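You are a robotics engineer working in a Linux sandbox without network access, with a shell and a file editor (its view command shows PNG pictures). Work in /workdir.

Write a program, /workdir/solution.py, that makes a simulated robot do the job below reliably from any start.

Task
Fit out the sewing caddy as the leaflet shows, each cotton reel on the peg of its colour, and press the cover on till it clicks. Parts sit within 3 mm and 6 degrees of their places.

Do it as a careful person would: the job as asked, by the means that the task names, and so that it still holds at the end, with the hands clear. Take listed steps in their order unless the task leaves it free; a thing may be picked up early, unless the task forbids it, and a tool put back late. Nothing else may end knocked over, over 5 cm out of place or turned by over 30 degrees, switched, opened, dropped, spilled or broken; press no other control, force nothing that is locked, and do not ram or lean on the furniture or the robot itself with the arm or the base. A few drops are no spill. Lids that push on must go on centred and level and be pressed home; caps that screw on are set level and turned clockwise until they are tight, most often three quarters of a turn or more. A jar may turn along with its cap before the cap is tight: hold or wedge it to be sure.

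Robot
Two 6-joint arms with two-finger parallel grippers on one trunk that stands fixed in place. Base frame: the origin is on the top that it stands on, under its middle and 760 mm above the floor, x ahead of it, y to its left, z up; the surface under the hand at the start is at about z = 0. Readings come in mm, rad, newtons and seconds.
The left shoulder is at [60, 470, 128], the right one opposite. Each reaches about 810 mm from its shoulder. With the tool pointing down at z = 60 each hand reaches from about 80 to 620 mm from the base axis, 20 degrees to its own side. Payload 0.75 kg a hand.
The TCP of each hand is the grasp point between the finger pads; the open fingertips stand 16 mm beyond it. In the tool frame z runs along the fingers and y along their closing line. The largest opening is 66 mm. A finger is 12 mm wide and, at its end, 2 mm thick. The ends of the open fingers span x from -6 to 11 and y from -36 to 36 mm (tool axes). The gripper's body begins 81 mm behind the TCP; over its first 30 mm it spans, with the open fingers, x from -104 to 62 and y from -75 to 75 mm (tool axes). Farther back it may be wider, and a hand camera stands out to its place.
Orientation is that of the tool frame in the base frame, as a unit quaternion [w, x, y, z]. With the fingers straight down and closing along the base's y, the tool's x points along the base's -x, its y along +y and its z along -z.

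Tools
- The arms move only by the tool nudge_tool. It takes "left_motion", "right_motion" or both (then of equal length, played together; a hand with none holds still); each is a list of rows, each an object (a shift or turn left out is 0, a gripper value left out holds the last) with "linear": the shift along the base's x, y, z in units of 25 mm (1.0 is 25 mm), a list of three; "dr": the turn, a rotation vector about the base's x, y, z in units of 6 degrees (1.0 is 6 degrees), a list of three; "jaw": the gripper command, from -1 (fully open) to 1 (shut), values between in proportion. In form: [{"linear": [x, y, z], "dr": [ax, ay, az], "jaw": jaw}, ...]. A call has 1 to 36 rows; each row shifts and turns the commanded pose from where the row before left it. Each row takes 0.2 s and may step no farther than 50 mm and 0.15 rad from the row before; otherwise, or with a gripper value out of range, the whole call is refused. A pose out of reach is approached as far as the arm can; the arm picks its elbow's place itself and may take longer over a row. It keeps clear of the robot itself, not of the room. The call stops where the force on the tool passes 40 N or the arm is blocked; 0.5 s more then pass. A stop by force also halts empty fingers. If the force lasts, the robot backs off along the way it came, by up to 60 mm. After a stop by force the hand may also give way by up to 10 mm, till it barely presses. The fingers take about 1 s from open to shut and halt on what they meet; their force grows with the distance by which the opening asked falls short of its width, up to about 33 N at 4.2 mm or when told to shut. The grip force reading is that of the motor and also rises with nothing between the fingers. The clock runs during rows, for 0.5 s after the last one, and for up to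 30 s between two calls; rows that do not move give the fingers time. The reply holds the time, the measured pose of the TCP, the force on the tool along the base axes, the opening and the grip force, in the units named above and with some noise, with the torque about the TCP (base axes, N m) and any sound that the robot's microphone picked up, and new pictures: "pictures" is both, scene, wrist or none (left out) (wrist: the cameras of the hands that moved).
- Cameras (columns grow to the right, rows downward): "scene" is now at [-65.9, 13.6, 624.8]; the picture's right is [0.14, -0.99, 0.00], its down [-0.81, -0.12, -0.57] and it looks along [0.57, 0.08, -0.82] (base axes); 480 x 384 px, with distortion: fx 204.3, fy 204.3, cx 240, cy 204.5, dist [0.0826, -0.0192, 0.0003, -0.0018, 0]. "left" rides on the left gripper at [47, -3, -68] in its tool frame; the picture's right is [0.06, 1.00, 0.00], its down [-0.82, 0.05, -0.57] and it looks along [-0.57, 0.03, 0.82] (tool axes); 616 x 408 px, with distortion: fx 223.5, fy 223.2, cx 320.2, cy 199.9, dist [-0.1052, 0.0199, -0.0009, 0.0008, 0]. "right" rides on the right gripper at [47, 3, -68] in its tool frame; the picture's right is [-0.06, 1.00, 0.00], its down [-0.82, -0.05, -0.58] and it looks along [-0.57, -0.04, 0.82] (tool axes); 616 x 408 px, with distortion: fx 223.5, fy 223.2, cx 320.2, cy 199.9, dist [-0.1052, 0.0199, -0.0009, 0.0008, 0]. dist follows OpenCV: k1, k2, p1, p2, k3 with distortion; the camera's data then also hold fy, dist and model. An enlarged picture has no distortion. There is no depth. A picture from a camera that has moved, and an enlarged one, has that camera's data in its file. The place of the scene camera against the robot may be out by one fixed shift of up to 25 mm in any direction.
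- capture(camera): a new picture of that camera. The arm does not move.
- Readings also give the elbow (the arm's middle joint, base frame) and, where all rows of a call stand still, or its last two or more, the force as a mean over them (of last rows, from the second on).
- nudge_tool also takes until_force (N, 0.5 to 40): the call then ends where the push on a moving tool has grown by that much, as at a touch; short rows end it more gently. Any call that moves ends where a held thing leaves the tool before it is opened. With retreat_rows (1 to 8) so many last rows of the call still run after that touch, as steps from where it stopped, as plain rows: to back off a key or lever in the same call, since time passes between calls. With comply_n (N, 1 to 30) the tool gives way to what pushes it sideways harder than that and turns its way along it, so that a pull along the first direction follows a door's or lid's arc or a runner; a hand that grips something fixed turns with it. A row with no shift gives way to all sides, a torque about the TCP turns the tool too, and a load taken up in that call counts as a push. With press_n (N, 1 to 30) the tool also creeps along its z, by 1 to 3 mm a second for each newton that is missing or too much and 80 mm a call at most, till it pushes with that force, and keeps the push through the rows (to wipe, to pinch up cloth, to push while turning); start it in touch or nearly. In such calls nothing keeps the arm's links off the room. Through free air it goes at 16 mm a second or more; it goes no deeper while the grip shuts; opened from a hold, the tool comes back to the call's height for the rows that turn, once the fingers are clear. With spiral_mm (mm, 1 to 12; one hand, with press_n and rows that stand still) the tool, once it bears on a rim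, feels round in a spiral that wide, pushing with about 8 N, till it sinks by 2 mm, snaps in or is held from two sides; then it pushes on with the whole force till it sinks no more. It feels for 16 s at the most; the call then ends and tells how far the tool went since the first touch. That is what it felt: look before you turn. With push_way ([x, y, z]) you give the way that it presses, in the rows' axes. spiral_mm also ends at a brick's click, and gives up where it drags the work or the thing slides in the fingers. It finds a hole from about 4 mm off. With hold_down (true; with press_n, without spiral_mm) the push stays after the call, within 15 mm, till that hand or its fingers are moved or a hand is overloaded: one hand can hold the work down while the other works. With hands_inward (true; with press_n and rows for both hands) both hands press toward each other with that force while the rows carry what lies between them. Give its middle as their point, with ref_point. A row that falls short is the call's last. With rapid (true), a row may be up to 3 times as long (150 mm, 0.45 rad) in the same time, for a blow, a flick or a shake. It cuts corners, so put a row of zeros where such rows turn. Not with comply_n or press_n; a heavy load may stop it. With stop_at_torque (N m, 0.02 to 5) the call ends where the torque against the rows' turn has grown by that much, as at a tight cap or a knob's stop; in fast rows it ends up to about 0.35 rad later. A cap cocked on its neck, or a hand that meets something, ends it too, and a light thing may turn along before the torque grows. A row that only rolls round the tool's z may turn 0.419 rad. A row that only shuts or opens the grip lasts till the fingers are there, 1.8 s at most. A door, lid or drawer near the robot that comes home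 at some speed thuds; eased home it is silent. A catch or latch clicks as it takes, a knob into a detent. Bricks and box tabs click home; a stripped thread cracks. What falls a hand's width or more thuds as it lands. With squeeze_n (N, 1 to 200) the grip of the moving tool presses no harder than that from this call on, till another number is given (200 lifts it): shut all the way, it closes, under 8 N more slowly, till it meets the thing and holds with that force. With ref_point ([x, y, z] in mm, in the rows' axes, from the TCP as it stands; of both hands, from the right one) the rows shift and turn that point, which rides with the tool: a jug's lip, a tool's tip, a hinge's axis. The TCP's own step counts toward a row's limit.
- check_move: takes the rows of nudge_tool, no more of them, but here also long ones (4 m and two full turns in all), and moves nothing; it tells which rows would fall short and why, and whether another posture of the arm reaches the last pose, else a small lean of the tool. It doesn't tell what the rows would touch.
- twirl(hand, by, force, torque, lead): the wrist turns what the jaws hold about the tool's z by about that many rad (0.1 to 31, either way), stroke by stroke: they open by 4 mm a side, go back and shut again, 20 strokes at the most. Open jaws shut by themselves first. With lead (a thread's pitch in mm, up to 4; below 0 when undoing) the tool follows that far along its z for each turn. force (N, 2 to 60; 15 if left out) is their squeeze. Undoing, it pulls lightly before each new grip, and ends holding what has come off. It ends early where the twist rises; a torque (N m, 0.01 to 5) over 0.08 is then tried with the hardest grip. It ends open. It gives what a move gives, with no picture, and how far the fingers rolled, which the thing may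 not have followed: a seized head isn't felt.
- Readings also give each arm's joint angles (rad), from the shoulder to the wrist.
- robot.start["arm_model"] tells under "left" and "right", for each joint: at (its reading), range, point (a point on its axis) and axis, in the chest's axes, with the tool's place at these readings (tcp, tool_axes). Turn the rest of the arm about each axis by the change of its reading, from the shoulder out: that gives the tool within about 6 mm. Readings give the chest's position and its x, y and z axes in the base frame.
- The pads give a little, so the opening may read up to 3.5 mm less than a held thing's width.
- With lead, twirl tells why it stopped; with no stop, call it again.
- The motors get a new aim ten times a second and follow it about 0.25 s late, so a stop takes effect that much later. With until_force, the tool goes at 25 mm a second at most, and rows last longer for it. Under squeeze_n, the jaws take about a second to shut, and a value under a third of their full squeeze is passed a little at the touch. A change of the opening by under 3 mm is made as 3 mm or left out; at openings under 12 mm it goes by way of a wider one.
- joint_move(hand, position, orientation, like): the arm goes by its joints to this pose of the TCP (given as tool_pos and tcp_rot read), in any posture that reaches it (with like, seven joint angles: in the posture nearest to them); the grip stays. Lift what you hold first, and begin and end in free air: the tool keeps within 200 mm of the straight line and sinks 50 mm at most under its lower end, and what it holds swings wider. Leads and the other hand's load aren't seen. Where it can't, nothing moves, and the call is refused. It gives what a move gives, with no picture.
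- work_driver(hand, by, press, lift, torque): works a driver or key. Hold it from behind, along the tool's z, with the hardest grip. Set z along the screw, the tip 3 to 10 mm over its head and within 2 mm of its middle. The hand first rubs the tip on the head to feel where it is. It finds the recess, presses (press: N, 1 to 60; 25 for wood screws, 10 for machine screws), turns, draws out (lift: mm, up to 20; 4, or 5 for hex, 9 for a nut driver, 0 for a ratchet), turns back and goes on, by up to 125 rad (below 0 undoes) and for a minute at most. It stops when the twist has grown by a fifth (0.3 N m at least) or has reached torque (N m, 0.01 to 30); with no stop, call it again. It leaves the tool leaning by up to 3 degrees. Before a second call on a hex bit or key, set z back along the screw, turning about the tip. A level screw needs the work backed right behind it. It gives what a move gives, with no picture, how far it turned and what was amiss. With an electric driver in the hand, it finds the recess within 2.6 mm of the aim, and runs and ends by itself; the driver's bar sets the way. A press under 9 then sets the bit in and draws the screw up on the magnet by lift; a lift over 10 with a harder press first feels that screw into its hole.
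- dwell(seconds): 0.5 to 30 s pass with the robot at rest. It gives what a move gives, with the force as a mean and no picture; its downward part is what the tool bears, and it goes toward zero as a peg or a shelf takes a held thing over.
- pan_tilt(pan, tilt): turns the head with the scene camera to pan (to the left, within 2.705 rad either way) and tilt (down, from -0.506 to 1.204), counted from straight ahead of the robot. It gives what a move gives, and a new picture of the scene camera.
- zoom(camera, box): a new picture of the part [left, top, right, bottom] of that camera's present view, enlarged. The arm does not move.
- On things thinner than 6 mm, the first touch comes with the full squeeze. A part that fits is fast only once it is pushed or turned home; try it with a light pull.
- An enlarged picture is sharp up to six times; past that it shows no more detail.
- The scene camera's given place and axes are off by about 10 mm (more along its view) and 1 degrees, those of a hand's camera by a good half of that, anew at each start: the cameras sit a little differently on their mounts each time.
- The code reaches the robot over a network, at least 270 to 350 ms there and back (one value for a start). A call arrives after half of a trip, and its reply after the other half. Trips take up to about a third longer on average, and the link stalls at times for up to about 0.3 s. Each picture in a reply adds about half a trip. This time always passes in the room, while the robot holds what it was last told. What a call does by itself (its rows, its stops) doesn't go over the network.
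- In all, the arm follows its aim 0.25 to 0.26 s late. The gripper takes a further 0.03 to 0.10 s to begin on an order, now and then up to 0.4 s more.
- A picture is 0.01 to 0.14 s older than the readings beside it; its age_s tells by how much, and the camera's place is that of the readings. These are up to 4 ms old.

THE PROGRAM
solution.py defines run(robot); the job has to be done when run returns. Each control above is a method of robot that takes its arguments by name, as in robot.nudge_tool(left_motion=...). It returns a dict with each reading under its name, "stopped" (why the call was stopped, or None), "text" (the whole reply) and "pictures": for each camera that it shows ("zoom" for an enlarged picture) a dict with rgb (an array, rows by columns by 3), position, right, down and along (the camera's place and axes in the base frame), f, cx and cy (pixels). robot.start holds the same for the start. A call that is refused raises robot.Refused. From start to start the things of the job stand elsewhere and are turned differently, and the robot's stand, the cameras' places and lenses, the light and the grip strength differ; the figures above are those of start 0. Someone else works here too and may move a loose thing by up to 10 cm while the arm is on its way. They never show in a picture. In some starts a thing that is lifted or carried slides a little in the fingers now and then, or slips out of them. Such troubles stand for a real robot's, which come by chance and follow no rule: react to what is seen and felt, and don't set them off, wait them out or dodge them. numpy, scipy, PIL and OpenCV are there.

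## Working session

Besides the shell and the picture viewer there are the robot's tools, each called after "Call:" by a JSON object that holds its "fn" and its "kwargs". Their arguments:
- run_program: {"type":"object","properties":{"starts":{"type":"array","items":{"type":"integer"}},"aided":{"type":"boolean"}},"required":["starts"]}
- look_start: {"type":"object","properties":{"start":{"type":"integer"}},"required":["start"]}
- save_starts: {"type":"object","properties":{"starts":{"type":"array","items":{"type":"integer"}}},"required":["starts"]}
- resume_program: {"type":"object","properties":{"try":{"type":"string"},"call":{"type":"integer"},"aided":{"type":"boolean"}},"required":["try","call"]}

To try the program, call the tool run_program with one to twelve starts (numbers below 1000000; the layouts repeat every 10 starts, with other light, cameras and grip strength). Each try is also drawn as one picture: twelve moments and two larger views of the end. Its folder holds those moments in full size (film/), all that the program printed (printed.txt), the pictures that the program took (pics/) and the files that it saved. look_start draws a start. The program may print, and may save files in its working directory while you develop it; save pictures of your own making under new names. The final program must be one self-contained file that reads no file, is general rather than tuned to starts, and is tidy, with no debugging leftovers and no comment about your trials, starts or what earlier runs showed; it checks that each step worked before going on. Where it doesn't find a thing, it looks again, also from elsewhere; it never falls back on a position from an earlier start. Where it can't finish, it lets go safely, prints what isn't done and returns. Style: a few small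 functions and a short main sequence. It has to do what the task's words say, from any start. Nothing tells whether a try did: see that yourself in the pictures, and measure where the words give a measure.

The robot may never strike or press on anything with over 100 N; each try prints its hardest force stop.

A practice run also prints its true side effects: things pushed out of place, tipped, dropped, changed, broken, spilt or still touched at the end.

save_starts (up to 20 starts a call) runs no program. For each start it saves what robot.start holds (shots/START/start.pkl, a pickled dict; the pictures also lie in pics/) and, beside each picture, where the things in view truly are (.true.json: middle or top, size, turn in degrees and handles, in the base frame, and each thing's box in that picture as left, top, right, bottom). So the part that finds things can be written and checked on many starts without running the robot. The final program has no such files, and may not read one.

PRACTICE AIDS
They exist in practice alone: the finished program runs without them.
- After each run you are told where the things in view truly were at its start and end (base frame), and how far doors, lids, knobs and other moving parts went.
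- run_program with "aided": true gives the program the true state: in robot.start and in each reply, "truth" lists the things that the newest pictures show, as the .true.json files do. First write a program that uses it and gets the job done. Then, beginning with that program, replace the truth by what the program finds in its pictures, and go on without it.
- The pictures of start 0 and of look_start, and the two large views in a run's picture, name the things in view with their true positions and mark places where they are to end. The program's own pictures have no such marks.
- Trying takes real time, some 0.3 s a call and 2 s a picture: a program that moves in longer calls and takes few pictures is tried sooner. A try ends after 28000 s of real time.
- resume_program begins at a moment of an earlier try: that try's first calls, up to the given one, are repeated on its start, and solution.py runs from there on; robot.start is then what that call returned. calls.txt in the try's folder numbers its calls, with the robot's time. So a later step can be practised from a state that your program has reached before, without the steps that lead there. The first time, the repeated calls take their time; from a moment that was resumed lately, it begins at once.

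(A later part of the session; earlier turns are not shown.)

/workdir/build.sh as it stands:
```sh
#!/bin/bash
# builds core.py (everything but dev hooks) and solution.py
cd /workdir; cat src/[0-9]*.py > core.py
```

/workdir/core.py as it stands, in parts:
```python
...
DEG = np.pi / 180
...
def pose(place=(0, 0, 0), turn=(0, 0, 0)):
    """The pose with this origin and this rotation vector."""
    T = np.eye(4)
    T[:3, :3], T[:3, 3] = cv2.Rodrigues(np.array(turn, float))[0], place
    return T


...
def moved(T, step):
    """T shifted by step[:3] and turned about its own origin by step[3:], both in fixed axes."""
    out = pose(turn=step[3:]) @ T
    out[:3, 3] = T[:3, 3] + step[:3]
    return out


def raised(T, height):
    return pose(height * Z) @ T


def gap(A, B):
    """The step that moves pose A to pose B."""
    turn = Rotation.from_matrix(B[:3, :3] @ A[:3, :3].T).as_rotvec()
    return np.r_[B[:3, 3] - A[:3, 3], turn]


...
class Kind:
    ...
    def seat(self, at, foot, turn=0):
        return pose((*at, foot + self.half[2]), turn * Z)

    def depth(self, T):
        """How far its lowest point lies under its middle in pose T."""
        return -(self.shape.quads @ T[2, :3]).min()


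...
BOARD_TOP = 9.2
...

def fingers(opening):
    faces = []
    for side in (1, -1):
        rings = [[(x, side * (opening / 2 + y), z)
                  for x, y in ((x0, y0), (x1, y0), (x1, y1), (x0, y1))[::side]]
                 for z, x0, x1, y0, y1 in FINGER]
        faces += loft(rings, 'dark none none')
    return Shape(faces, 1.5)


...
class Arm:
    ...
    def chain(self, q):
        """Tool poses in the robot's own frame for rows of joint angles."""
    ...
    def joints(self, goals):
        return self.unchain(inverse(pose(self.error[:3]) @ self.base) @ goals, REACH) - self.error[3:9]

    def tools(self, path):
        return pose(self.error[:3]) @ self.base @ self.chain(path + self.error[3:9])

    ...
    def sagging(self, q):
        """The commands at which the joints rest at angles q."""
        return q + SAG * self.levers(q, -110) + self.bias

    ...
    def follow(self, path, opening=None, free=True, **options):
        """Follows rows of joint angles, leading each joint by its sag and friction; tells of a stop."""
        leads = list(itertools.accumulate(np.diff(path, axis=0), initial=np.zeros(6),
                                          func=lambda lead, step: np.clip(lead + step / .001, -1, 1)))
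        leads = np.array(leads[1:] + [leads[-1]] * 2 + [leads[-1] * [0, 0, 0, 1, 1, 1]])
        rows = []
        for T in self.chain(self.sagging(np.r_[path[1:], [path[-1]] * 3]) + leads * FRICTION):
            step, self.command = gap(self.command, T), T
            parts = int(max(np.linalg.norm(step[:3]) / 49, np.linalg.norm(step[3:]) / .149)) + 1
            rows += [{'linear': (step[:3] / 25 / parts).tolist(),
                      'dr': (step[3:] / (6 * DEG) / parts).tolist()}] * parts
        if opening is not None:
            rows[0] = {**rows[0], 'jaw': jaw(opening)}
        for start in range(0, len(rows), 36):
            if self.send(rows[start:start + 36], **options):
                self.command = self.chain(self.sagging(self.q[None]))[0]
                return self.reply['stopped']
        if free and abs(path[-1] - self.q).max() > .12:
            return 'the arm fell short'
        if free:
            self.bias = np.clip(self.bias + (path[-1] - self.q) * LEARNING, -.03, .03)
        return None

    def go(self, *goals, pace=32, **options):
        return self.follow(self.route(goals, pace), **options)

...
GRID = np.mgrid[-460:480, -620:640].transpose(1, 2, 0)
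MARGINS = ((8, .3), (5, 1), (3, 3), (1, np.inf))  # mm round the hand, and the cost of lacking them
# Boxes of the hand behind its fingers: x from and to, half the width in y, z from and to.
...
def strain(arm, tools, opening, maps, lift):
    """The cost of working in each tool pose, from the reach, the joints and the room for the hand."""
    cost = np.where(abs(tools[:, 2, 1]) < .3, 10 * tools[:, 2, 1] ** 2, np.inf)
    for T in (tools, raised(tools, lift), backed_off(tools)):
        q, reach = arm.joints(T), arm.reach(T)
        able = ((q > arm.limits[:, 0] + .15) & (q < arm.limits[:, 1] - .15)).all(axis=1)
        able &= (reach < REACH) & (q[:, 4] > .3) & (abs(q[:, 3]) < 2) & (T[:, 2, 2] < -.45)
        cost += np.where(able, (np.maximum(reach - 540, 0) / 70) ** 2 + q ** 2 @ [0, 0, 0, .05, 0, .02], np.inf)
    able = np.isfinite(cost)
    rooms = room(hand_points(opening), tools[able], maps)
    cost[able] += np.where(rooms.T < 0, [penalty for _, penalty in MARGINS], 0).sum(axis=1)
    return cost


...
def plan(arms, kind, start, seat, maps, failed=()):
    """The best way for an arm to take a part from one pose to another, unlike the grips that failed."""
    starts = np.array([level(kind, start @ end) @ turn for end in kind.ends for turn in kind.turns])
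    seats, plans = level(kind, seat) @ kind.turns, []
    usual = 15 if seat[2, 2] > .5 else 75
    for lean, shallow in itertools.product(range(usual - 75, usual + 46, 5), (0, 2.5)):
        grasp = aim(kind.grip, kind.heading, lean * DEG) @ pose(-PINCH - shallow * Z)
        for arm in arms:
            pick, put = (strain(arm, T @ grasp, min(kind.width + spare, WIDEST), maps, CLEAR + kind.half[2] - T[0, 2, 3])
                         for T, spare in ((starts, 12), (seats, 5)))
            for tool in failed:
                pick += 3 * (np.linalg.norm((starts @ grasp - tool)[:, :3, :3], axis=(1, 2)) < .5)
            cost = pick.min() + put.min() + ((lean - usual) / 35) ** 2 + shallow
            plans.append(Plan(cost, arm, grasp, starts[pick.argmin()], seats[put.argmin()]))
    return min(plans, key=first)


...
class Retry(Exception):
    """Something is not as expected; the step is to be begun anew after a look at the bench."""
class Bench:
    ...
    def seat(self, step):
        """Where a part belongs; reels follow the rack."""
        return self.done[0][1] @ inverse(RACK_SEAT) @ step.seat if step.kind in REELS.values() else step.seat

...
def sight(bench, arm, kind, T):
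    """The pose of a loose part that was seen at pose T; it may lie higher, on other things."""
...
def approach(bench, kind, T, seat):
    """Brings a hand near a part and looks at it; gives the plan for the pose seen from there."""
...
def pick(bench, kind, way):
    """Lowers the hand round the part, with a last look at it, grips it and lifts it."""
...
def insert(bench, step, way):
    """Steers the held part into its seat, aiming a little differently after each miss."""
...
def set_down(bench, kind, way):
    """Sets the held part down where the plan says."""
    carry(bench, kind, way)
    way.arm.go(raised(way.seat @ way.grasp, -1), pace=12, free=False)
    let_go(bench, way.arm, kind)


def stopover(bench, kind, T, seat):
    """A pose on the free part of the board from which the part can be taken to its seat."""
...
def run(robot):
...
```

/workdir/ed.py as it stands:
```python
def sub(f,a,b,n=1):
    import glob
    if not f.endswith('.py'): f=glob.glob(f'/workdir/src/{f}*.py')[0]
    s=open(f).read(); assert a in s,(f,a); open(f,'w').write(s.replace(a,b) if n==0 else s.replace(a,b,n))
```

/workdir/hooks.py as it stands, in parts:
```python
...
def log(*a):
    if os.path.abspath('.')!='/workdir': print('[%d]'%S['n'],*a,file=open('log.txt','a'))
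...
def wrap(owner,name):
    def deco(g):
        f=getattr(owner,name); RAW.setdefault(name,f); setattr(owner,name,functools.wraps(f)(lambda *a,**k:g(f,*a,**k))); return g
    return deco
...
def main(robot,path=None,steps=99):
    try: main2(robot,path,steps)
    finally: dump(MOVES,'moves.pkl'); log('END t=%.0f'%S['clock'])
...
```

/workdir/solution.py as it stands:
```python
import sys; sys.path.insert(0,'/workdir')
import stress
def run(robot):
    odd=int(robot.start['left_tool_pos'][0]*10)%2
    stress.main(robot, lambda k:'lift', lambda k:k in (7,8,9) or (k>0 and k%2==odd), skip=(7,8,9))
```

```bash
cd /workdir; cat src/60_bench.py src/70_handle.py src/90_main.py
```

```text
# ---------------------------------------------------------------- keeping track of the parts

class Retry(Exception):
    """Something is not as expected; the step is to be begun anew after a look at the bench."""


class Bench:
    """The arms, the head's view, and where the parts are believed to be."""

    def __init__(self, robot):
        self.robot, self.head, self.heights, self.load = robot, None, None, None
        self.arms = [Arm(robot, side) for side in ('left', 'right')]
        self.done, self.loose = [], []      # kinds and poses of the parts
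        self.failed, self.vacant = [], []   # grips that failed, and places where the part was not

    @property
    def todo(self):
        return LEAFLET[len(self.done):]

    def things(self):
        """Shapes and poses of the tray and of all parts but the one being handled."""
        return [(TRAY, np.eye(4))] + [(kind.shape, T) for kind, T in self.done + self.loose]

    def maps(self):
        return relief(self.heights, self.things())

    def follow_tray(self, shot):
        """Corrects the head's pose from one of its pictures, as the tray has some play in its jig."""
        found = fit([shot], TRAY, np.eye(4), spread(1.5, 1.5, .01, .01, .01, .5))
        if found.share > .5 and found.count > 60:
            self.head.camera = shot.camera = inverse(found.pose) @ shot.camera
        return found.share > .3

    def follow_rack(self, shot):
        """Measures the rack anew, as it has some play on its pins."""
        rack = self.done[0][1]
        shot.blockers = [thing for thing in shot.blockers if thing[1] is not rack]
        found = fit([shot], RACK.shape, RACK_SEAT, spread(1, 1, .2, .1, .1, .5), rack, (4, 3, 2, 2))
        if found.share > .5 and found.count > 50:
            self.done[0] = RACK, found.pose

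    def seat(self, step):
        """Where a part belongs; reels follow the rack."""
        return self.done[0][1] @ inverse(RACK_SEAT) @ step.seat if step.kind in REELS.values() else step.seat

    def survey(self, next_part=None):
        """Looks over the whole bench with the arms out of the way; the next part's pose may be known."""
        for arm in self.arms:
            park(arm)
        shot, wanted = mosaic(self.robot, self.head, WORK_AREA), [step.kind for step in self.todo]
        self.loose = [] if next_part is None else [(wanted.pop(0), next_part)]
        shot.blockers = self.things()[1:]
        if not self.follow_tray(shot):
            raise Unfinished('the tray has left its place')
        shot.blockers = []
        found, explained = recognise(shot, wanted, self.things() + self.vacant)
        self.loose += found
        self.heights = ground(self.arms, shot, explained)

    def sweep(self, kind):
        """Seeks a part that the head does not see with the hands' cameras, from place after place."""
        maps = self.maps()
        for x, y in OUTLOOKS:
            arm = self.arms[y < -100]
            park(self.arms[y >= -100])
            views = np.array([viewpoint((x, y, 0), arm.bearing((x, y, 0)), lean * DEG, 190) for lean in range(-10, 60, 10)])
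            travel(arm, views[np.argmax(arm.reach(views) < 560)], maps, opening=WIDEST)
            shot = arm.look(points=around(pose((x, y, 0)), 110, 110, 30))
            for _, T in recognise(shot, [kind], self.things() + self.vacant)[0]:
                return T
        self.vacant = []
        raise Retry(f'the {kind.name} was not found')

    def claim(self, kind):
        """Takes a part of this kind off the list of loose ones and gives its pose."""
        for k, (other, _) in enumerate(self.loose):
            if other is kind:
                return self.loose.pop(k)[1]
        return self.sweep(kind)


def refine(shots, kind, T, cov):
    """A part's pose from close pictures: sought in a coarse copy of the first, then fitted in all."""
    size = min(np.linalg.norm(kind.half) + 15, 75)
    rough = search(shots[0].patch(T[:3, 3], size, 1.8), kind.shape, T, cov, 800, 2)
    best = fit(shots, kind.shape, T, cov, T, (7, 5, 4, 3, 3), close=True)
    steps = np.random.default_rng(0).multivariate_normal(np.zeros(6), cov / 3, 6)
    for start in [rough.pose] + [moved(T, step) for step in steps]:
        found = fit(shots, kind.shape, T, cov, start, (7, 5, 4, 3, 3), close=True)
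        if found.count * found.share > 1.1 * best.count * best.share:
            best = found
        if best.share > .55:
            break
    return best


def confirm(bench, arm, kind, T, cov, least=.48):
    """The pose of a part that should be near pose T, from the hand's camera; None if it is not there."""
    shot = arm.look(bench.things(), around(T, *kind.half + 12))
    found = refine([shot], kind, T, cov)
    return found.pose if found.share > least and shot.agreement(kind.shape, found.pose) > .12 else None


def sight(bench, arm, kind, T):
    """The pose of a loose part that was seen at pose T; it may lie higher, on other things."""
    for rise in (0, 12, 24, 36, 48):
        height = max(clearance(kind, T), 0) + rise
        guess = resting(kind, T, bench.head.eye, height)
        if kind.round:
            shot = arm.look(bench.things(), around(guess, *kind.half + 22))
            merit, guess = identify(shot, kind, apply(guess, kind.mark[2]), 14, height)
            found = merit > kind.least and refine([shot], kind, guess, slack(kind, guess, 2, 2, .5 if guess[2, 2] > .998 else 4))
            if found and found.share > .48:
                return found.pose
        elif (found := confirm(bench, arm, kind, guess, spread(4, 4, 2, 1, 1, 2))) is not None:
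            return found
    bench.vacant.append((kind.shape, T))
    raise Retry(f'the {kind.name} is not where it was')


def in_hand(arm, kind, held, shots):
    """The pose of the held part in the tool's frame, measured anew; it may have slid."""
    tool = arm.tool
    lever = np.cross(np.eye(3), held[:3, 3] - PINCH).T
    J = np.block([[tool[:3, :3], tool[:3, :3] @ lever], [np.zeros((3, 3)), tool[:3, :3]]])
    found = refine(shots, kind, tool @ held, J @ spread(2, .7, 2, 1, 5, 1.5) @ J.T)
    if found.share < .5:
        found = max(found, refine(shots, kind, tool @ held, J @ spread(5, .7, 5, 2, 15, 3) @ J.T),
                    key=lambda other: other.count * other.share)
    if kind.round and found.share < .42:
        raise Retry(f'the {kind.name} lies askew in the fingers')
    return inverse(tool) @ found.pose


# ---------------------------------------------------------------- handling the parts

def travel(arm, goal, maps, load=np.zeros((0, 3)), **options):
    """Goes to a pose by as small a detour, up and toward the shoulder, as keeps clear of all."""
    def detour(T, size):
        inward = (arm.shoulder - T[:3, 3]) * [1, 1, 0]
        return pose(size * Z + unit(inward) * np.clip(np.linalg.norm(inward) - 380, 0, size)) @ T

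    def risk(path):
        return np.maximum(10 - room(body, arm.tools(path), maps[:1]), 0).sum() + .3 * len(path)

    body = np.r_[hand_points(max(arm.opening, options.get('opening', 0))), load]
    paths = [arm.route([detour(arm.tool, size), detour(goal, size), goal], 32) for size in (30, 60, 120)]
    if arm.follow(min([arm.route([goal], 32), *paths], key=risk), **options):
        raise Retry('the arm was stopped on its way')


def lift(arm, kind, held):
    """Raises the held part till it passes over everything."""
    T = arm.tool @ held
    arm.go(raised(arm.tool, max(CLEAR - T[2, 3] + kind.depth(T), 0)), pace=16)


def holds(arm, kind):
    return max(kind.width - 7, EMPTY) < arm.opening < kind.width + 3


def check_grip(arm, kind):
    if not holds(arm, kind):
        raise Retry(f'the {kind.name} is not in the fingers')


def approach(bench, kind, T, seat):
    """Brings a hand near a part and looks at it; gives the plan for the pose seen from there."""
    maps = bench.maps()
    way = plan(bench.arms, kind, T, seat, maps, bench.failed)
    for _ in range(3):
        if not np.isfinite(way.cost):
            break
        arm = way.arm
        park(bench.arms[arm is bench.arms[0]])
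        travel(arm, backed_off(way.start @ way.grasp), maps, opening=min(kind.width + 12, WIDEST))
        T = sight(bench, arm, kind, T)
        way = plan([arm], kind, T, seat, maps, bench.failed)
        if np.linalg.norm(gap(arm.tool, backed_off(way.start @ way.grasp)) * [1, 1, 1, 60, 60, 60]) < 25:
            break
    return way


def pick(bench, kind, way):
    """Lowers the hand round the part, with a last look at it, grips it and lifts it."""
    arm, goal = way.arm, way.start @ way.grasp
    arm.go(raised(goal, headroom(goal)), raised(goal, 25))
    T = confirm(bench, arm, kind, way.start, slack(kind, way.start, 1.5, 1.5, 1), least=.33)
    if T is None:
        raise Retry(f'the {kind.name} has been moved')
    goal = pose(T[:3, 3] - way.start[:3, 3]) @ goal
    bench.failed.append(goal)
    if arm.go(raised(goal, 12), goal, pace=12) or not arm.settle(goal, PINCH, 1.2):
        raise Retry(f'the hand does not get round the {kind.name}')
    arm.grip(0)
    if not holds(arm, kind):
        arm.grip(min(kind.width + 12, WIDEST))
        raise Retry(f'the {kind.name} could not be gripped')
    bench.failed.pop()
    bench.load = kind, way
    lift(arm, kind, inverse(way.grasp))
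    check_grip(arm, kind)


def look_at_seat(bench, arm, kind, held):
    """Calibrates the arm on the caddy and measures the held part in the same view."""
    check_grip(arm, kind)
    things = bench.things()
    wide = arm.look([*things[1:], (kind.shape, arm.tool @ held)])
    arm.calibrate(wide, TRAY)
    box = around(arm.tool @ held, *kind.half + 8)
    shots = [wide, arm.look(things, box)]
    wide.camera = shots[1].camera
    if kind in REELS.values():
        bench.follow_rack(wide)
    wide.blockers = shots[1].blockers
    if not kind.round:
        shots.append(enlarge(bench.robot, bench.head, box))
        shots[2].blockers = [*wide.blockers, (HAND_BODY, arm.tool), (kind.shape, arm.tool @ held)]
        if kind is not COVER:
            bench.follow_tray(shots[2])
        shots[2].blockers.pop()
    return in_hand(arm, kind, held, shots)


def misfit(kind, T, seat):
    """By how much a part is off its seat: mm across, mm in height, and degrees."""
    step = gap(seat, T)
    turn = np.arccos(min(T[:3, 2] @ seat[:3, 2], 1)) if kind.round else np.linalg.norm(step[3:])
    return np.array([np.linalg.norm(step[:2]), step[2], turn / DEG])


def carry(bench, kind, way):
    """Takes the held part to above its place."""
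    above = raised(way.seat, CLEAR - way.seat[2, 3] + kind.depth(way.seat))
    travel(way.arm, above @ way.grasp, bench.maps(), apply(inverse(way.grasp), kind.shape.quads[::3, 0]))


def lower(arm, goal, foot, depth):
    """Lowers a part's foot in short steps while it gets on and stays in line; gives the height left."""
    arm.ease(raised(goal, max(depth - 9, -2)), foot, free=False)
    before = depth + 1.5
    while True:
        miss = apply(arm.tool, foot) - apply(goal, foot)
        if miss[2] > before - 3 or before < 6 or np.linalg.norm(miss[:2]) > 5:
            return miss[2]
        before = miss[2]
        arm.go(raised(goal, max(before - 10, -4)), pace=8, free=False)


def press_home(arm):
    """Presses ever harder on the cover; tells whether its latches were heard."""
    arm.heard = ''
    for force in (26, 32, 38):
        arm.press(force)
        if 'snap' in arm.heard or 'click' in arm.heard:
            return True
    return False


def insert(bench, step, way):
    """Steers the held part into its seat, aiming a little differently after each miss."""
    arm, kind = way.arm, step.kind
    spin, span = inverse(bench.seat(step)) @ way.seat, 0 if kind.round else kind.half[1]
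    aims = np.random.default_rng(0).normal(size=(6 if kind.round else 15, 6)) * [.7, .7, 0, 0, 0, .7 / max(span, 50)]
    aims[:2] = 0
    allowed = (4, max(step.depth - 8, 3), 10) if kind.round else (4, 3 + (kind is COVER), 7)
    held = look_at_seat(bench, arm, kind, inverse(way.grasp))
    for offset in aims:
        arm.go(raised(bench.seat(step) @ spin, step.depth + 6) @ inverse(held), pace=16)
        held = look_at_seat(bench, arm, kind, held)
        if kind.round and (abs(misfit(kind, way.grasp @ held, np.eye(4))) > (10, 10, 25)).any():
            raise Retry(f'the {kind.name} has slid too far in the fingers')
        seat, foot = bench.seat(step) @ spin, apply(held, -kind.half[2] * Z)
        goal = moved(seat, offset) @ inverse(held)
        arm.settle(raised(goal, step.depth + 3), foot, .6, span)
        if lower(arm, goal, foot, step.depth) < step.depth - 2.5:
            held = look_at_seat(bench, arm, kind, held)
            if (misfit(kind, arm.tool @ held, seat) < allowed).all() and (kind is not COVER or press_home(arm)):
                return
        arm.go(raised(arm.tool, step.depth + 6 + gap(arm.tool @ held, seat)[2]), pace=8, free=False)
    raise Retry(f'the {kind.name} does not go in')


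def rehearse(bench, start, seat):
    """Calibrates the arm in the posture in which it will set the cover on, as that hides the caddy."""
    maps = bench.maps()
    way = plan(bench.arms, COVER, start, seat, maps)
    park(bench.arms[way.arm is bench.arms[0]])
    for height in (60, 15):
        travel(way.arm, raised(way.seat @ way.grasp, height), maps, opening=WIDEST)
        way.arm.calibrate(way.arm.look(bench.things()[1:]), TRAY)


def let_go(bench, arm, kind):
    arm.grip(kind.width + 5)
    bench.load = None
    arm.go(raised(arm.tool, headroom(arm.tool)), pace=16)


def sits(kind, T, seat):
    return T is not None and (abs(misfit(kind, T, seat)) < (4, 4, 6)).all()


def inspect(bench, step, turns):
    """Looks at a part's seat from several sides; gives the part's pose if it is there or nearly."""
    kind, seat, maps, T = step.kind, bench.seat(step), bench.maps(), None
    arm = min(bench.arms, key=lambda arm: np.linalg.norm(arm.shoulder - seat[:3, 3]))
    for turn in turns:
        view = viewpoint(seat[:3, 3], arm.bearing(seat[:3, 3]) + turn * DEG, 20 * DEG, 75 + kind.half[1] / 3)
        travel(arm, view, maps, opening=WIDEST)
        arm.calibrate(arm.look(bench.things()[1:]), TRAY)
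        T = confirm(bench, arm, kind, seat, slack(kind, seat, 1.5, 2, 2), least=.55)
        if sits(kind, T, seat):
            break
    return T if T is not None and T[2, 3] > seat[2, 3] - 4 else None


def set_down(bench, kind, way):
    """Sets the held part down where the plan says."""
    carry(bench, kind, way)
    way.arm.go(raised(way.seat @ way.grasp, -1), pace=12, free=False)
    let_go(bench, way.arm, kind)


def stopover(bench, kind, T, seat):
    """A pose on the free part of the board from which the part can be taken to its seat."""
    maps = bench.maps()
    free = np.uint8(abs(maps[-1] - BOARD_TOP) < 1) * (GRID[..., 0] < 150) * (GRID[..., 1] > 0)
    spot = GRID[np.unravel_index(cv2.distanceTransform(free, cv2.DIST_L2, 3).argmax(), free.shape)]
    shift = np.r_[spot, BOARD_TOP + kind.depth(T)] - T[:3, 3]
    stops = [moved(T, np.r_[shift, 0, 0, turn * DEG]) for turn in range(0, 360, 45)]
    return min(stops, key=lambda stop: plan(bench.arms, kind, T, stop, maps).cost
               + plan(bench.arms, kind, stop, seat, maps).cost)


def stand_clear(bench):
    """Sets down whatever is still held, where it was taken from, and parks the arms."""
    if bench.load:
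        kind, way = bench.load
        with contextlib.suppress(Retry):
            check_grip(way.arm, kind)
            lift(way.arm, kind, inverse(way.grasp))
            set_down(bench, kind, way._replace(seat=way.start))
        if bench.load:
            bench.load = None
            way.arm.grip(way.arm.opening + 8)
    for arm in bench.arms:
        if arm.tool[2, 3] < 200:
            arm.go(raised(arm.tool, headroom(arm.tool)), pace=16, free=False)
        arm.anchor(arm.q)
        park(arm)


# ---------------------------------------------------------------- the job

def fetch(bench, kind, seat):
    """Picks up a part, by way of a stopover if it lies badly; gives the plan for it."""
    start = bench.claim(kind)
    if kind is COVER:
        rehearse(bench, start, seat)
    way = approach(bench, kind, start, seat)
    if not np.isfinite(way.cost):
        way = approach(bench, kind, way.start, stopover(bench, kind, way.start, seat))
        if np.isfinite(way.cost):
            pick(bench, kind, way)
            set_down(bench, kind, way)
            way = approach(bench, kind, way.seat, seat)
    if not np.isfinite(way.cost):
        bench.vacant.append((kind.shape, way.start))
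        raise Retry(f'the {kind.name} cannot be gripped')
    pick(bench, kind, way)
    return way


def fit_part(bench, step):
    """Fits a part, and gives the pose in which it is seen to stay."""
    kind = step.kind
    way = fetch(bench, kind, bench.seat(step))
    carry(bench, kind, way)
    insert(bench, step, way)
    let_go(bench, way.arm, kind)
    if kind is COVER:
        return way.seat
    T = confirm(bench, way.arm, kind, way.seat, slack(kind, way.seat, 1.5, 2, 2))
    if not sits(kind, T, way.seat):
        raise Retry(f'the {kind.name} does not sit right')
    return T


def complete(bench, step):
    """Tries a step of the leaflet until it is done, with a new look at everything after each trouble."""
    bench.failed, bench.vacant, trouble = [], [], None
    for attempt in range(8):
        try:
            if trouble:
                stand_clear(bench)
                T = inspect(bench, step, (-10 * attempt, 10 * attempt + 20))
                if step.kind is not COVER and sits(step.kind, T, bench.seat(step)):
                    return T
                bench.survey(T)
            return fit_part(bench, step)
        except Retry as retry:
            trouble = retry
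    raise Unfinished(trouble)


def run(robot):
    bench = Bench(robot)
    try:
        bench.head = get_ready(robot, bench.arms)
        bench.survey()
        for step in LEAFLET:
            bench.done.append((step.kind, complete(bench, step)))
    except (Unfinished, robot.Refused) as trouble:
        print(f'Stopped: {trouble}. Not fitted:', ', '.join(step.kind.name for step in bench.todo))
    with contextlib.suppress(Unfinished, robot.Refused):
        stand_clear(bench)
```

```bash
cd /workdir; cat hooks.py stress.py fz.py ed.py; cat sm.py lg.sh
```

```text
"""dev hooks: logging, state dumps for resuming, overlays"""
import core, sys, pickle, numpy as np, os, time, traceback, warnings, json, functools
from core import *
from tools import overlay
warnings.simplefilter('ignore')
np.set_printoptions(precision=1,suppress=True,linewidth=190)
U=np.array([1,1,1,DEG,DEG,DEG]); MOVES=[]; RAW={}; S=dict(n=0,clock=0,step=0)
KINDS={s.kind.name:s.kind for s in LEAFLET}
class Proxy:
    def __init__(s,r): s.r=r; s.start=r.start; s.Refused=r.Refused
    def __getattr__(s,name):
        f=getattr(s.r,name)
        def g(**k):
            out=f(**k); S['n']+=1; S['clock']=out.get('clock',S['clock']); S['last']=out
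            for p in out.get('pictures',{}).values(): p['n']=S['n']
            if out.get('stopped'): log('STOPPED',name,out['stopped'])
            if out.get('heard'): log('SOUND',repr(out['heard']))
            return out
        return g
def log(*a):
    if os.path.abspath('.')!='/workdir': print('[%d]'%S['n'],*a,file=open('log.txt','a'))
def ids(o):
    if isinstance(o,Proxy): return 'robot'
    if isinstance(o,Kind): return 'k'+o.name
    if o is TRAY: return 'TRAY'
    if o is HAND_BODY: return 'HAND'
    if isinstance(o,Shape):
        for k in KINDS.values():
            if o is k.shape: return 's'+k.name
class P(pickle.Pickler):
    def persistent_id(s,o): return ids(o)
def dump(o,f):
    with open(f,'wb') as h: P(h).dump(o)
def load(f,robot=None):
    class Un(pickle.Unpickler):
        def persistent_load(s,i): return robot if i=='robot' else TRAY if i=='TRAY' else HAND_BODY if i=='HAND' else KINDS[i[1:]] if i[0]=='k' else KINDS[i[1:]].shape
    return Un(open(f,'rb')).load()
def wrap(owner,name):
    def deco(g):
        f=getattr(owner,name); RAW.setdefault(name,f); setattr(owner,name,functools.wraps(f)(lambda *a,**k:g(f,*a,**k))); return g
    return deco
def hl(T): return '%.0f/%.0f'%(np.degrees(np.arctan2(-T[0,1],T[1,1])),np.degrees(np.arcsin(-T[2,0])))
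def describe(p): return '%s%.1f %s>%s'%(p.arm.side[0],p.cost,hl(p.start@p.grasp),hl(p.seat@p.grasp))
def name_of(shape): return (ids(shape) or 'fing').replace(' ','_')
@wrap(Shot,'__init__')
def _(f,s,picture,*a,**k): f(s,picture,*a,**k); s.n=picture.get('n')
def pack(sh):
    d={k:v for k,v in sh.__dict__.items() if k!='rgb'}; d['blockers']=[(b if ids(b) else 2*float(abs(b.quads[0,0,1])),T) for b,T in sh.blockers]; return d
VERB=os.path.exists('/workdir/verbose')
@wrap(Arm,'follow')
def _(f,s,path,*a,**k):
    q0=s.q; bias=s.bias.copy(); r=f(s,path,*a,**k); miss=gap(s.tools(path[-1:])[0]@pose(PINCH),s.tool@pose(PINCH))/U
    MOVES.append(dict(n=S['n'],side=s.side,q0=q0,path=path,q=s.q,cmd=s.unchain(s.command)[0],stop=r,force=s.reply[s.side+'_force'],opening=s.opening,bias=bias,free=k.get('free',True)))
    if VERB: log('   move',len(path)-1,'by',gap(s.tools(path[:1])[0]@pose(PINCH),s.tools(path[-1:])[0]@pose(PINCH))[:3],'miss',miss,'F',np.array(s.reply[s.side+'_force']))
    return r
@wrap(Arm,'grip')
def _(f,s,o,**k):
    a=s.tool; f(s,o,**k); log('  grip %.1f -> %.1f F%.0f'%(o,s.opening,s.reply[s.side+'_grasp_force']),'moved',(gap(a,s.tool)/U)[:3])
@wrap(Arm,'calibrate')
def _(f,s,shot,shape,**k):
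    a=s.tool; r=f(s,shot,shape,**k)
    if VERB or not r: log('  calib',r,gap(a,s.tool)/U)
    return r
@wrap(core,'plan')
def _(f,*a,**k):
    p=f(*a,**k)
    if sys._getframe(2).f_code.co_name!='<lambda>': log('  plan',describe(p),'at',p.start[:3,3],'tilt %.0f'%np.degrees(np.arccos(np.clip(p.start[2,2],-1,1))))
    return p
@wrap(core,'refine')
def _(f,shots,kind,T,cov,*a,**k):
    r=f(shots,kind,T,cov,*a,**k); tag='%04d_%s'%(S['n'],kind.name.replace(' ','_'))
    log('  refine',kind.name,gap(T,r.pose)/U,'share %.2f n %d'%(r.share,r.count),'at',r.pose[:3,3],'axis',r.pose[:2,2]/DEG,'agree %.2f'%shots[-1].agreement(kind.shape,r.pose),sys._getframe(2).f_code.co_name+'<'+sys._getframe(3).f_code.co_name)
    os.makedirs('o',exist_ok=True); dump(([pack(s) for s in shots],kind,T,cov,r.pose),f'o/{tag}.pkl')
    return r
def state(bench):
    k=len(LEAFLET)-len(bench.todo); dump((bench,S['n']),'state_%02d_%d.pkl'%(k,S['n'])); dump(MOVES,'moves.pkl')
@wrap(core,'fit_part')
def _(f,bench,step,*a):
    state(bench); log('== step',len(bench.done),step.kind.name,'t=%.0f'%S['clock']); return f(bench,step,*a)
def resume(robot,path):
    robot=Proxy(robot); bench,S['n']=load(path,robot); return bench

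@wrap(Arm,'settle')
def _(f,s,goal,point,*a):
    n=S['n']; r=f(s,goal,point,*a); log('  settled in',S['n']-n,apply(s.tool,point)-apply(goal,point),'yaw %.1f'%(gap(goal,s.tool)[5]/DEG),'' if r else 'FAILED'); return r
@wrap(Arm,'ease')
def _(f,s,goal,point,**k):
    r=f(s,goal,point,**k)
    if k: log('  entered',apply(s.tool,point)-apply(goal,point),'F',np.array(s.reply[s.side+'_force']))
    return r

def _init(s,*a): Exception.__init__(s,*a); log('RETRY',*a)
Retry.__init__=_init
@wrap(core,'recognise')
def _(f,shot,wanted,known):
    r=f(shot,wanted,known); left=list(wanted)
    for k,T in r[0]: left.remove(k)
    log('  survey missing',[k.name for k in left],'found',[(k.name,*T[:3,3].round().astype(int).tolist(),int(np.degrees(np.arccos(np.clip(T[2,2],-1,1))))) for k,T in r[0]])
    cv2.imwrite('survey_%04d.jpg'%S['n'],np.uint8(np.clip(shot.rgb[...,::-1],0,255))); dump((pack(shot),wanted,known),'survey_%04d.pkl'%S['n'])
    return r
@wrap(Arm,'press')
def _(f,s,force): f(s,force); log('  pressed',force,s.tool[:3,3])
def main(robot,path=None,steps=99):
    try: main2(robot,path,steps)
    finally: dump(MOVES,'moves.pkl'); log('END t=%.0f'%S['clock'])
def main2(robot,path,steps):
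    if path is None: core.run(Proxy(robot))
    else:
        bench=resume(robot,path)
        try:
            for step in bench.todo[:steps]: bench.done.append((step.kind,core.complete(bench,step)))
        except Unfinished as e: print('stopped',e)
        stand_clear(bench)
@wrap(core,'lower')
def _(f,*a):
    n=S['n']; r=f(*a); log('  lowered in',S['n']-n,'left %.1f'%r); return r

"""practice harness: lets parts fall once, to exercise the recovery"""
import hooks, core
from hooks import *
def main(robot, where, chosen, skip=(), path=None, steps=99):
    dropped=set(); cur={}
    def fall(bench,arm,kind):
        k=len(bench.done)
        if k in dropped or not chosen(k): return
        dropped.add(k); log('DROP',kind.name,'at',arm.tool[:3,3]); arm.grip(arm.opening+5); bench.robot.dwell(seconds=1.5); arm.look(); arm.grip(0)
        if k in skip: raise Unfinished('skipped')
    @wrap(core,'lift')
    def _(f,arm,kind,held):
        f(arm,kind,held)
        if where(len(cur['b'].done))=='lift': fall(cur['b'],arm,kind)
    @wrap(core,'carry')
    def _(f,bench,kind,way):
        if where(len(bench.done))=='carry' and len(bench.done) not in dropped and chosen(len(bench.done)):
            r=np.random.default_rng(int(abs(way.start[0,3])*1000)); way=way._replace(seat=pose([*(way.start-way.seat)[:2,3]*r.uniform(0,.45),0])@way.seat)
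            f(bench,kind,way); fall(bench,way.arm,kind)
        else: f(bench,kind,way)
    @wrap(core,'complete')
    def _(f,bench,step):
        cur['b']=bench
        try: return f(bench,step)
        except Unfinished as e:
            log('RETRY GAVEUP',step.kind.name,e); stand_clear(bench)
            if 'skipped' not in str(e): bench.done.append((step.kind,pose((0,0,-200)))); bench.todo and bench.survey(); bench.done.pop()
            return pose((0,0,-200))
    hooks.main(robot,path,steps)
"""fz.py MODE N: planner feasibility on synthetic placements. MODE up|edge|lying"""
from hooks import *
import glob
from PIL import Image
mode,N=sys.argv[1],int(sys.argv[2]); rng=np.random.default_rng(int(sys.argv[3]) if len(sys.argv)>3 else 0)
core.plan=RAW['plan']
im=np.full((900,800,3),255,np.uint8); P=lambda p:(int(800-(p[1]+50)*1.25),int(900-(p[0]+330)*1.25))
cnt={}; bad=[]; t0=time.time()
for it in range(N):
    run=f'runs/030_start{rng.integers(40,50)}'; k=rng.choice([1,2,3,4,5,6,10,11,12,13,13,14,14,15,15,16,17,18] if mode=='up' else [1,3,6,13,13,14,15,16])
    b,_=load(sorted(glob.glob(run+'/state_%02d_*'%k))[-1]); step=LEAFLET[k]; kind=step.kind; b.claim(kind)
    if it==0:
        for x in range(-330,390,2):
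            for y in range(-50,590,2): cv2.circle(im,P((x,y)),2,(255-min(int(b.heights[x+460,y+620]*3),160),)*3,-1)
    m=b.maps(); 
    while True:
        if mode=='edge':
            e=rng.integers(3); out=kind.half[2]+rng.uniform(2,14)
            p,h=[((245+out,rng.uniform(175,327)),0),((rng.uniform(-100,245),327+out),np.pi/2),((-100-out,rng.uniform(160,327)),np.pi)][e]; h+=rng.normal()*.25
        else: p,h=(rng.uniform(-245,275),rng.uniform(155,440)),rng.uniform(0,6.28)
        T=pose((*p,0),h*Z)@pose(turn=Y*(mode!='up')*np.pi/2); T[2,3]=floor_under(T[:3,3])+kind.depth(T)
        pts=apply(T,kind.shape.quads[:,0]); c=np.int32(pts[:,:2]-GRID[0,0])
        if np.linalg.norm(T[:2,3]-b.arms[0].shoulder[:2])>170 and (m[0 if mode!='lying' else 3][c[:,0],c[:,1]]<12).all(): break
    seat=b.seat(step); w=core.plan(b.arms,kind,T,seat,m); res='direct'
    if not np.isfinite(w.cost):
        s=core.stopover(b,kind,T,seat); res='stop' if np.isfinite(core.plan(b.arms,kind,T,s,m).cost+core.plan(b.arms,kind,s,seat,m).cost) else 'FAIL'
    cnt[res]=cnt.get(res,0)+1; c={'direct':(0,0,255),'stop':(0,170,0),'FAIL':(255,0,0)}[res]
    cv2.circle(im,P(T[:3,3]),3,c,-1); cv2.arrowedLine(im,P(T[:3,3]-T[:3,2]*kind.half[2]),P(T[:3,3]+T[:3,2]*kind.half[2]),c,1)
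    if res!='direct': cv2.putText(im,kind.name[:3]+run[-1],P(T[:3,3]+[0,-6,0]),0,.38,c,1)
    if res=='FAIL': bad.append((run,k,T))
print(mode,cnt,'%.0fs'%(time.time()-t0)); Image.fromarray(im[30:,50:700]).save(f'v/fz_{mode}.png'); pickle.dump(bad,open(f'v/bad_{mode}.pkl','wb'))
def sub(f,a,b,n=1):
    import glob
    if not f.endswith('.py'): f=glob.glob(f'/workdir/src/{f}*.py')[0]
    s=open(f).read(); assert a in s,(f,a); open(f,'w').write(s.replace(a,b) if n==0 else s.replace(a,b,n))
"""sm.py RUN... : one line per step"""
import sys,re,glob
for pat in sys.argv[1:]:
  for run in sorted(glob.glob(f'runs/{pat}*')):
    out=[]; cur=None
    for l in open(run+'/log.txt'):
        n=int(re.match(r'\[(\d+)',l)[1]) if l[0]=='[' else 0
        if '== step' in l:
            m=re.search(r'step (\d+) (.*) t=',l); cur=[f'{m[1]}{m[2].split()[0][:4]}@{n}',0,[]]; out.append(cur)
        elif cur is None:
            if 'missing []' not in l and any(k in l for k in('missing','STOP','SOUND','False')): out.append(['pre',0,[l.split('found')[0].strip()]])
        elif 'entered' in l: cur[1]+=1
        elif any(k in l for k in('RETRY','STOPPED','SOUND','FAILED')): cur[2].append(l.strip()[:130])
        elif 'missing' in l and 'missing []' not in l: cur[2].append(l.split('found')[0].strip())
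        elif 'END' in l: cur[2].append(l.strip())
    print(run[5:],' '.join(c[0]+(f'x{c[1]}' if c[1]>1 else '')+(' {'+'; '.join(c[2])+'}' if c[2] else '') for c in out if c[1]!=1 or c[2]), open(run+'/printed.txt').read().strip()[-300:])
#!/bin/bash
# lg.sh RUN from to
f=/workdir/runs/$1/log.txt; [ -f $f ] || f=/workdir/runs/$1/printed.txt
awk -v a=$2 -v b=$3 -F'[][]' '$2>=a && $2<=b' $f | cut -c1-150 | sed 's/refine //; s/share //; s/  */ /g; s/\[ /[/g; s/ \]/]/g'
```

```bash
cd /workdir; ./lg.sh 030_start43 185 262
```

```text
[186] settled in 8 [-0.5 1.7 0.8] yaw -0.2 
[187] entered [-0.1 -1. 0.4] F [-0.1 1.7 -0.7]
[190] lowered in 4 left -0.6
[192] green reel [-0. 0.2 0.1 0.9 0.1 -0.3] 0.69 n 337 at [64.5 -20.9 40.7] axis [-0.3 -0.3] agree 0.91 in_hand<look_at_seat
[193] grip 30.0 -> 29.5 F0 moved [-0.1 -0.5 -0.1]
[195] green reel [0.7 -1.8 -0.9 0.2 -0. 0.] 0.76 n 197 at [64.4 -21. 40.1] axis [-0.1 -0.2] agree 0.95 confirm<fit_part
[195] == step 5 blue reel t=322
[195] plan l0.9 105/35>-90/35 at [-68.7 406.9 18.8] tilt 0
[197] blue reel [0.3 -0.5 0.4 -0. 0. -0.] 0.89 n 235 at [-70.9 406.9 18.6] axis [0. 0.1] agree 0.93 sight<approach
[197] plan l0.9 105/35>-90/35 at [-70.9 406.9 18.6] tilt 0
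[199] blue reel [0.6 -1.1 0.8 -0.3 -0.1 -0.] 0.84 n 221 at [-70.2 405.8 19.3] axis [-0.1 0.3] agree 0.94 confirm<pick
[203] settled in 3 [-0.7 0.7 18.5] yaw -0.3 FAILED
[203] RETRY the hand does not get round the blue reel
[210] blue reel [-1.3 5.4 4.5 4.2 -0.3 -0.] 0.14 n 35 at [62.8 -54.9 45.7] axis [-0.3 -4.2] agree 0.18 confirm<inspect
[213] blue reel [-0.7 -0.2 1.3 -4.8 3.4 0.] 0.14 n 38 at [63.4 -60.5 42.5] axis [3.4 4.8] agree 0.19 confirm<inspect
[238] survey missing [] found [('cover', 69, -257, 50, 0), ('long divider', 199, 1, 27, 0), ('short divider', 229, 76, 27, 0), ('short divider', 230
[238] == step 5 blue reel t=366
[238] plan l0.9 -165/33>-90/35 at [-69.7 405.6 21.3] tilt 2
[240] blue reel [0.5 0.2 0.3 -0.1 -0.3 -0.] 0.94 n 248 at [-71.1 404.5 18.6] axis [-0.4 0.1] agree 0.86 sight<approach
[240] plan l0.9 -150/35>-90/35 at [-71.1 404.5 18.6] tilt 0
[242] blue reel [0.9 0.3 0.8 0.1 -0.1 0.] 0.89 n 234 at [-70.2 404.8 19.4] axis [-0.5 -0.1] agree 0.91 confirm<pick
[244] settled in 1 [-1. -0.4 -0.7] yaw -0.1 
[245] grip 0.0 -> 24.0 F25 moved [-0.1 -0.1 0.]
[249] blue reel [-0.1 0.6 0.8 0.3 0.1 0.1] 0.77 n 399 at [64. -59.1 104.5] axis [0.1 -0.3] agree 0.91 in_hand<look_at_seat
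[252] blue reel [0. -0.1 -0.1 0. -0. 0.3] 0.76 n 389 at [63.1 -59.1 71.3] axis [0.2 -0.4] agree 0.92 in_hand<look_at_seat
[253] settled in 1 [-0.3 -0.1 0.5] yaw -0.3 
[254] entered [0.1 -0.6 -0.3] F [-1.4 2.8 -0.5]
[257] lowered in 4 left 0.1
[259] blue reel [0. -0.4 -0.1 -0.2 -0.1 -0.2] 0.83 n 297 at [64.9 -61.9 41.] axis [-0.4 0.7] agree 0.83 in_hand<look_at_seat
[260] grip 30.0 -> 30.0 F0 moved [-0.5 0.2 -0.3]
[262] blue reel [0.7 -1.2 -1.2 0.1 -0. 0.] 0.88 n 175 at [64.8 -61.5 40.] axis [-0. -0.1] agree 0.94 confirm<fit_part
[262] == step 6 purple reel t=430
[262] plan l0.3 -30/31>-90/30 at [130. 237.4 30.8] tilt 2
```

```bash
cd /workdir; ls runs | tail -30; grep -l "would fall short" runs/*/printed.txt runs/*/log.txt 2>/dev/null | head; grep -h "would fall short" runs/*/printed.txt 2>/dev/null | cut -c1-600 | head -12
```

```text
025_start30
025_start31
026_start32
026_start33
026_start34
026_start36
026_start37
026_start38
026_start39
027_start37
028_start35
029_start34
030_start40
030_start41
030_start42
030_start43
030_start44
030_start45
030_start46
030_start47
030_start48
030_start49
030_start50
030_start51
031_start1000
031_start1001
031_start1003
031_start1005
031_start1007
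031_start1008
runs/009_start0/printed.txt
runs/027_start37/printed.txt
runs/024_start5/log.txt
left hand would fall short: row 1 (row 1: the arm is stretched; short by 757.0 mm and 0.0 rad; no clear posture reaches the last pose from here)
{'stopped': None, 'text': 'right hand would fall short: row 3 (row 3: joint 5 at its end (1 is at the shoulder); short by 77.0 mm and 0.0 rad; no clear posture reaches the last pose from here; it does with the tool turned by [0.227, -0.052, -0.105] rad about the base axes)', 'right hand would fall short': 'row 3 (row 3: joint 5 at its end (1 is at the shoulder); short by 77.0 mm and 0.0 rad; no clear posture reaches the last pose from here; it does with the tool turned by [0.227, -0.052, -0.105] rad about the base axes)'}
```

```bash
cd /workdir; cat > e.py <<'EOF'
from ed import sub
sub('40','''def fingers(opening):''','''def row(step):
    return {'linear': (step[:3] / 25).tolist(), 'dr': (step[3:] / (6 * DEG)).tolist()}


def fingers(opening):''')
sub('40','''            rows += [{'linear': (step[:3] / 25 / parts).tolist(),
                      'dr': (step[3:] / (6 * DEG) / parts).tolist()}] * parts
''','''            rows += [row(step / parts)] * parts
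''')
sub('40','''    def go(self, *goals''','''    def refuses(self, goal):
        """Whether the robot would stop short of this pose, as it does near its own body."""
        step = gap(self.command, self.chain(self.sagging(self.joints(goal)))[0])
        reply = self.robot.check_move(**{f'{self.side}_motion': [row(step)]})
        return f'{self.side} hand would fall short' in reply

    def go(self, *goals''')
sub('70','''    for _ in range(3):
        if not np.isfinite(way.cost):''','''    for _ in range(6):
        if not np.isfinite(way.cost):''')
sub('70','''        T = sight(bench, arm, kind, T)
''','''        T = sight(bench, arm, kind, T)
        if arm.refuses(way.start @ way.grasp):
            bench.failed.append(way.start @ way.grasp)
''')
sub('55','(1, np.inf))','(1, 6))')
sub('55','abs(tools[:, 2, 1]) < .3,','abs(tools[:, 2, 1]) < .55,')
sub('55','''    cost[able] += np.where(rooms.T < 0, [penalty for _, penalty in MARGINS], 0).sum(axis=1)
''','''    penalties = np.where(rooms.T < 0, [penalty for _, penalty in MARGINS], 0).sum(axis=1)
    cost[able] += np.where(rooms[-1] > -2.5, penalties, np.inf)
''')
sub('55','range(usual - 75, usual + 46, 5)','range(-60, 151, 5)')
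sub('70','''    """A pose on the free part of the board from which the part can be taken to its seat."""
''','''    """The cost of going by way of the free part of the board, and the best pose for the part there."""
''')
sub('70','''    shift = np.r_[spot, BOARD_TOP + kind.depth(T)] - T[:3, 3]
    stops = [moved(T, np.r_[shift, 0, 0, turn * DEG]) for turn in range(0, 360, 45)]
    return min(stops, key=lambda stop: plan(bench.arms, kind, T, stop, maps).cost
               + plan(bench.arms, kind, stop, seat, maps).cost)
''','''    turns = [0 * Z] + [np.pi / 2 * np.array([np.cos(a), np.sin(a), 0]) for a in np.arange(8) * np.pi / 4]
    stops = [pose((*spot, BOARD_TOP + kind.depth(pose(turn=turn))), turn) for turn in turns]
    return min(((plan(bench.arms, kind, T, stop, maps).cost + plan(bench.arms, kind, stop, seat, maps).cost, stop)
                for stop in stops), key=first)
''')
sub('90','''    if not np.isfinite(way.cost):
        way = approach(bench, kind, way.start, stopover(bench, kind, way.start, seat))
        if np.isfinite(way.cost):
            pick(bench, kind, way)
            set_down(bench, kind, way)
            way = approach(bench, kind, way.seat, seat)
    if not np.isfinite(way.cost):
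        bench.vacant.append((kind.shape, way.start))
        raise Retry(f'the {kind.name} cannot be gripped')
    pick(bench, kind, way)
''','''    if way.cost > 6 and kind.round:
        cost, stop = stopover(bench, kind, way.start, seat)
        if cost + 2 < way.cost:
            way = approach(bench, kind, way.start, stop)
            pick(bench, kind, way)
            set_down(bench, kind, way)
            way = approach(bench, kind, way.seat, seat)
    pick(bench, kind, way)
''')
sub('70','''    arm, goal = way.arm, way.start @ way.grasp
    arm.go(raised(goal, headroom''','''    if not np.isfinite(way.cost):
        bench.vacant.append((kind.shape, way.start))
        raise Retry(f'the {kind.name} cannot be gripped')
    arm, goal = way.arm, way.start @ way.grasp
    arm.go(raised(goal, headroom''')
sub('fz.py','''    if not np.isfinite(w.cost):
        s=core.stopover(b,kind,T,seat); res='stop' if np.isfinite(core.plan(b.arms,kind,T,s,m).cost+core.plan(b.arms,kind,s,seat,m).cost) else 'FAIL'
''','''    if w.cost>6:
        c,s=core.stopover(b,kind,T,seat); res='stop' if c+2<w.cost else 'direct' if np.isfinite(w.cost) else 'FAIL'
        print(run[-2:],k,kind.name,T[:2,3].round(),'direct %.1f via %.1f'%(w.cost,c),'upright' if s[2,2]>.5 else 'lying',s[:2,3],res)
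''')
EOF
python e.py; ./build.sh; export OMP_NUM_THREADS=1 OPENBLAS_NUM_THREADS=1; python fz.py edge 60 | tail -30
```

```text
49 16 bobbin [262. 255.] direct 9.2 via 2.1 lying [ 17. 232.] stop
41 13 chalk pencil [-134.  181.] direct 15.8 via 6.3 lying [ 66. 243.] stop
46 16 bobbin [258. 313.] direct 18.5 via 2.8 lying [ 72. 250.] stop
48 15 thimble [262. 187.] direct inf via 2.6 lying [ 65. 243.] stop
49 3 yellow reel [275. 321.] direct inf via 2.4 lying [  0. 270.] stop
48 16 bobbin [255. 277.] direct 22.7 via 2.8 lying [ 65. 243.] stop
45 13 chalk pencil [-138.  323.] direct inf via 4.3 lying [ 65. 243.] stop
47 15 thimble [-125.  294.] direct inf via 3.2 lying [ 75. 211.] stop
43 16 bobbin [262. 295.] direct 9.0 via 1.8 lying [ 65. 243.] stop
46 16 bobbin [260. 209.] direct 9.1 via 2.1 lying [ 72. 250.] stop
47 16 bobbin [239. 347.] direct 9.1 via 1.7 lying [ 75. 211.] stop
46 13 chalk pencil [-138.  301.] direct 6.8 via 2.2 lying [ 72. 250.] stop
edge {'direct': 48, 'stop': 12} 197s
```

```bash
cd /workdir; export OMP_NUM_THREADS=1 OPENBLAS_NUM_THREADS=1; python fz.py lying 80 | grep -v "stop$" | tail -30
cat > solution.py <<'EOF'
import sys; sys.path.insert(0,'/workdir')
import hooks, core
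from hooks import *
seen=set()
@wrap(core,'approach')
def _(f,bench,kind,T,seat):
    w=f(bench,kind,T,seat); k=len(bench.done)
    if kind.round and k not in seen and kind.width<40:
        seen.add(k); w=w._replace(cost=50)
    return w
@wrap(core,'stopover')
def _(f,bench,kind,T,seat):
    maps=bench.maps(); c,s=f(bench,kind,T,seat); spot=s[:2,3]
    turns=[np.pi/2*np.array([np.cos(a),np.sin(a),0]) for a in np.arange(8)*np.pi/4]
    stops=[pose((*spot,BOARD_TOP+kind.depth(pose(turn=t))),t) for t in turns]
    r=min(((RAW['plan'](bench.arms,kind,T,s,maps).cost+RAW['plan'](bench.arms,kind,s,seat,maps).cost,s) for s in stops),key=first)
    log('STOPOVER',kind.name,c,r[0],r[1][:3,3]); return r if np.isfinite(r[0]) else (c,s)
def run(robot): hooks.main(robot)
EOF
```

```text
40 13 chalk pencil [264. 433.] direct 14.9 via 15.0 upright [ 70. 249.] direct
49 1 red reel [241. 350.] direct inf via inf upright [  0. 270.] FAIL
42 15 thimble [217. 335.] direct 6.2 via 6.4 upright [ 73. 252.] direct
lying {'direct': 64, 'stop': 15, 'FAIL': 1} 271s
```

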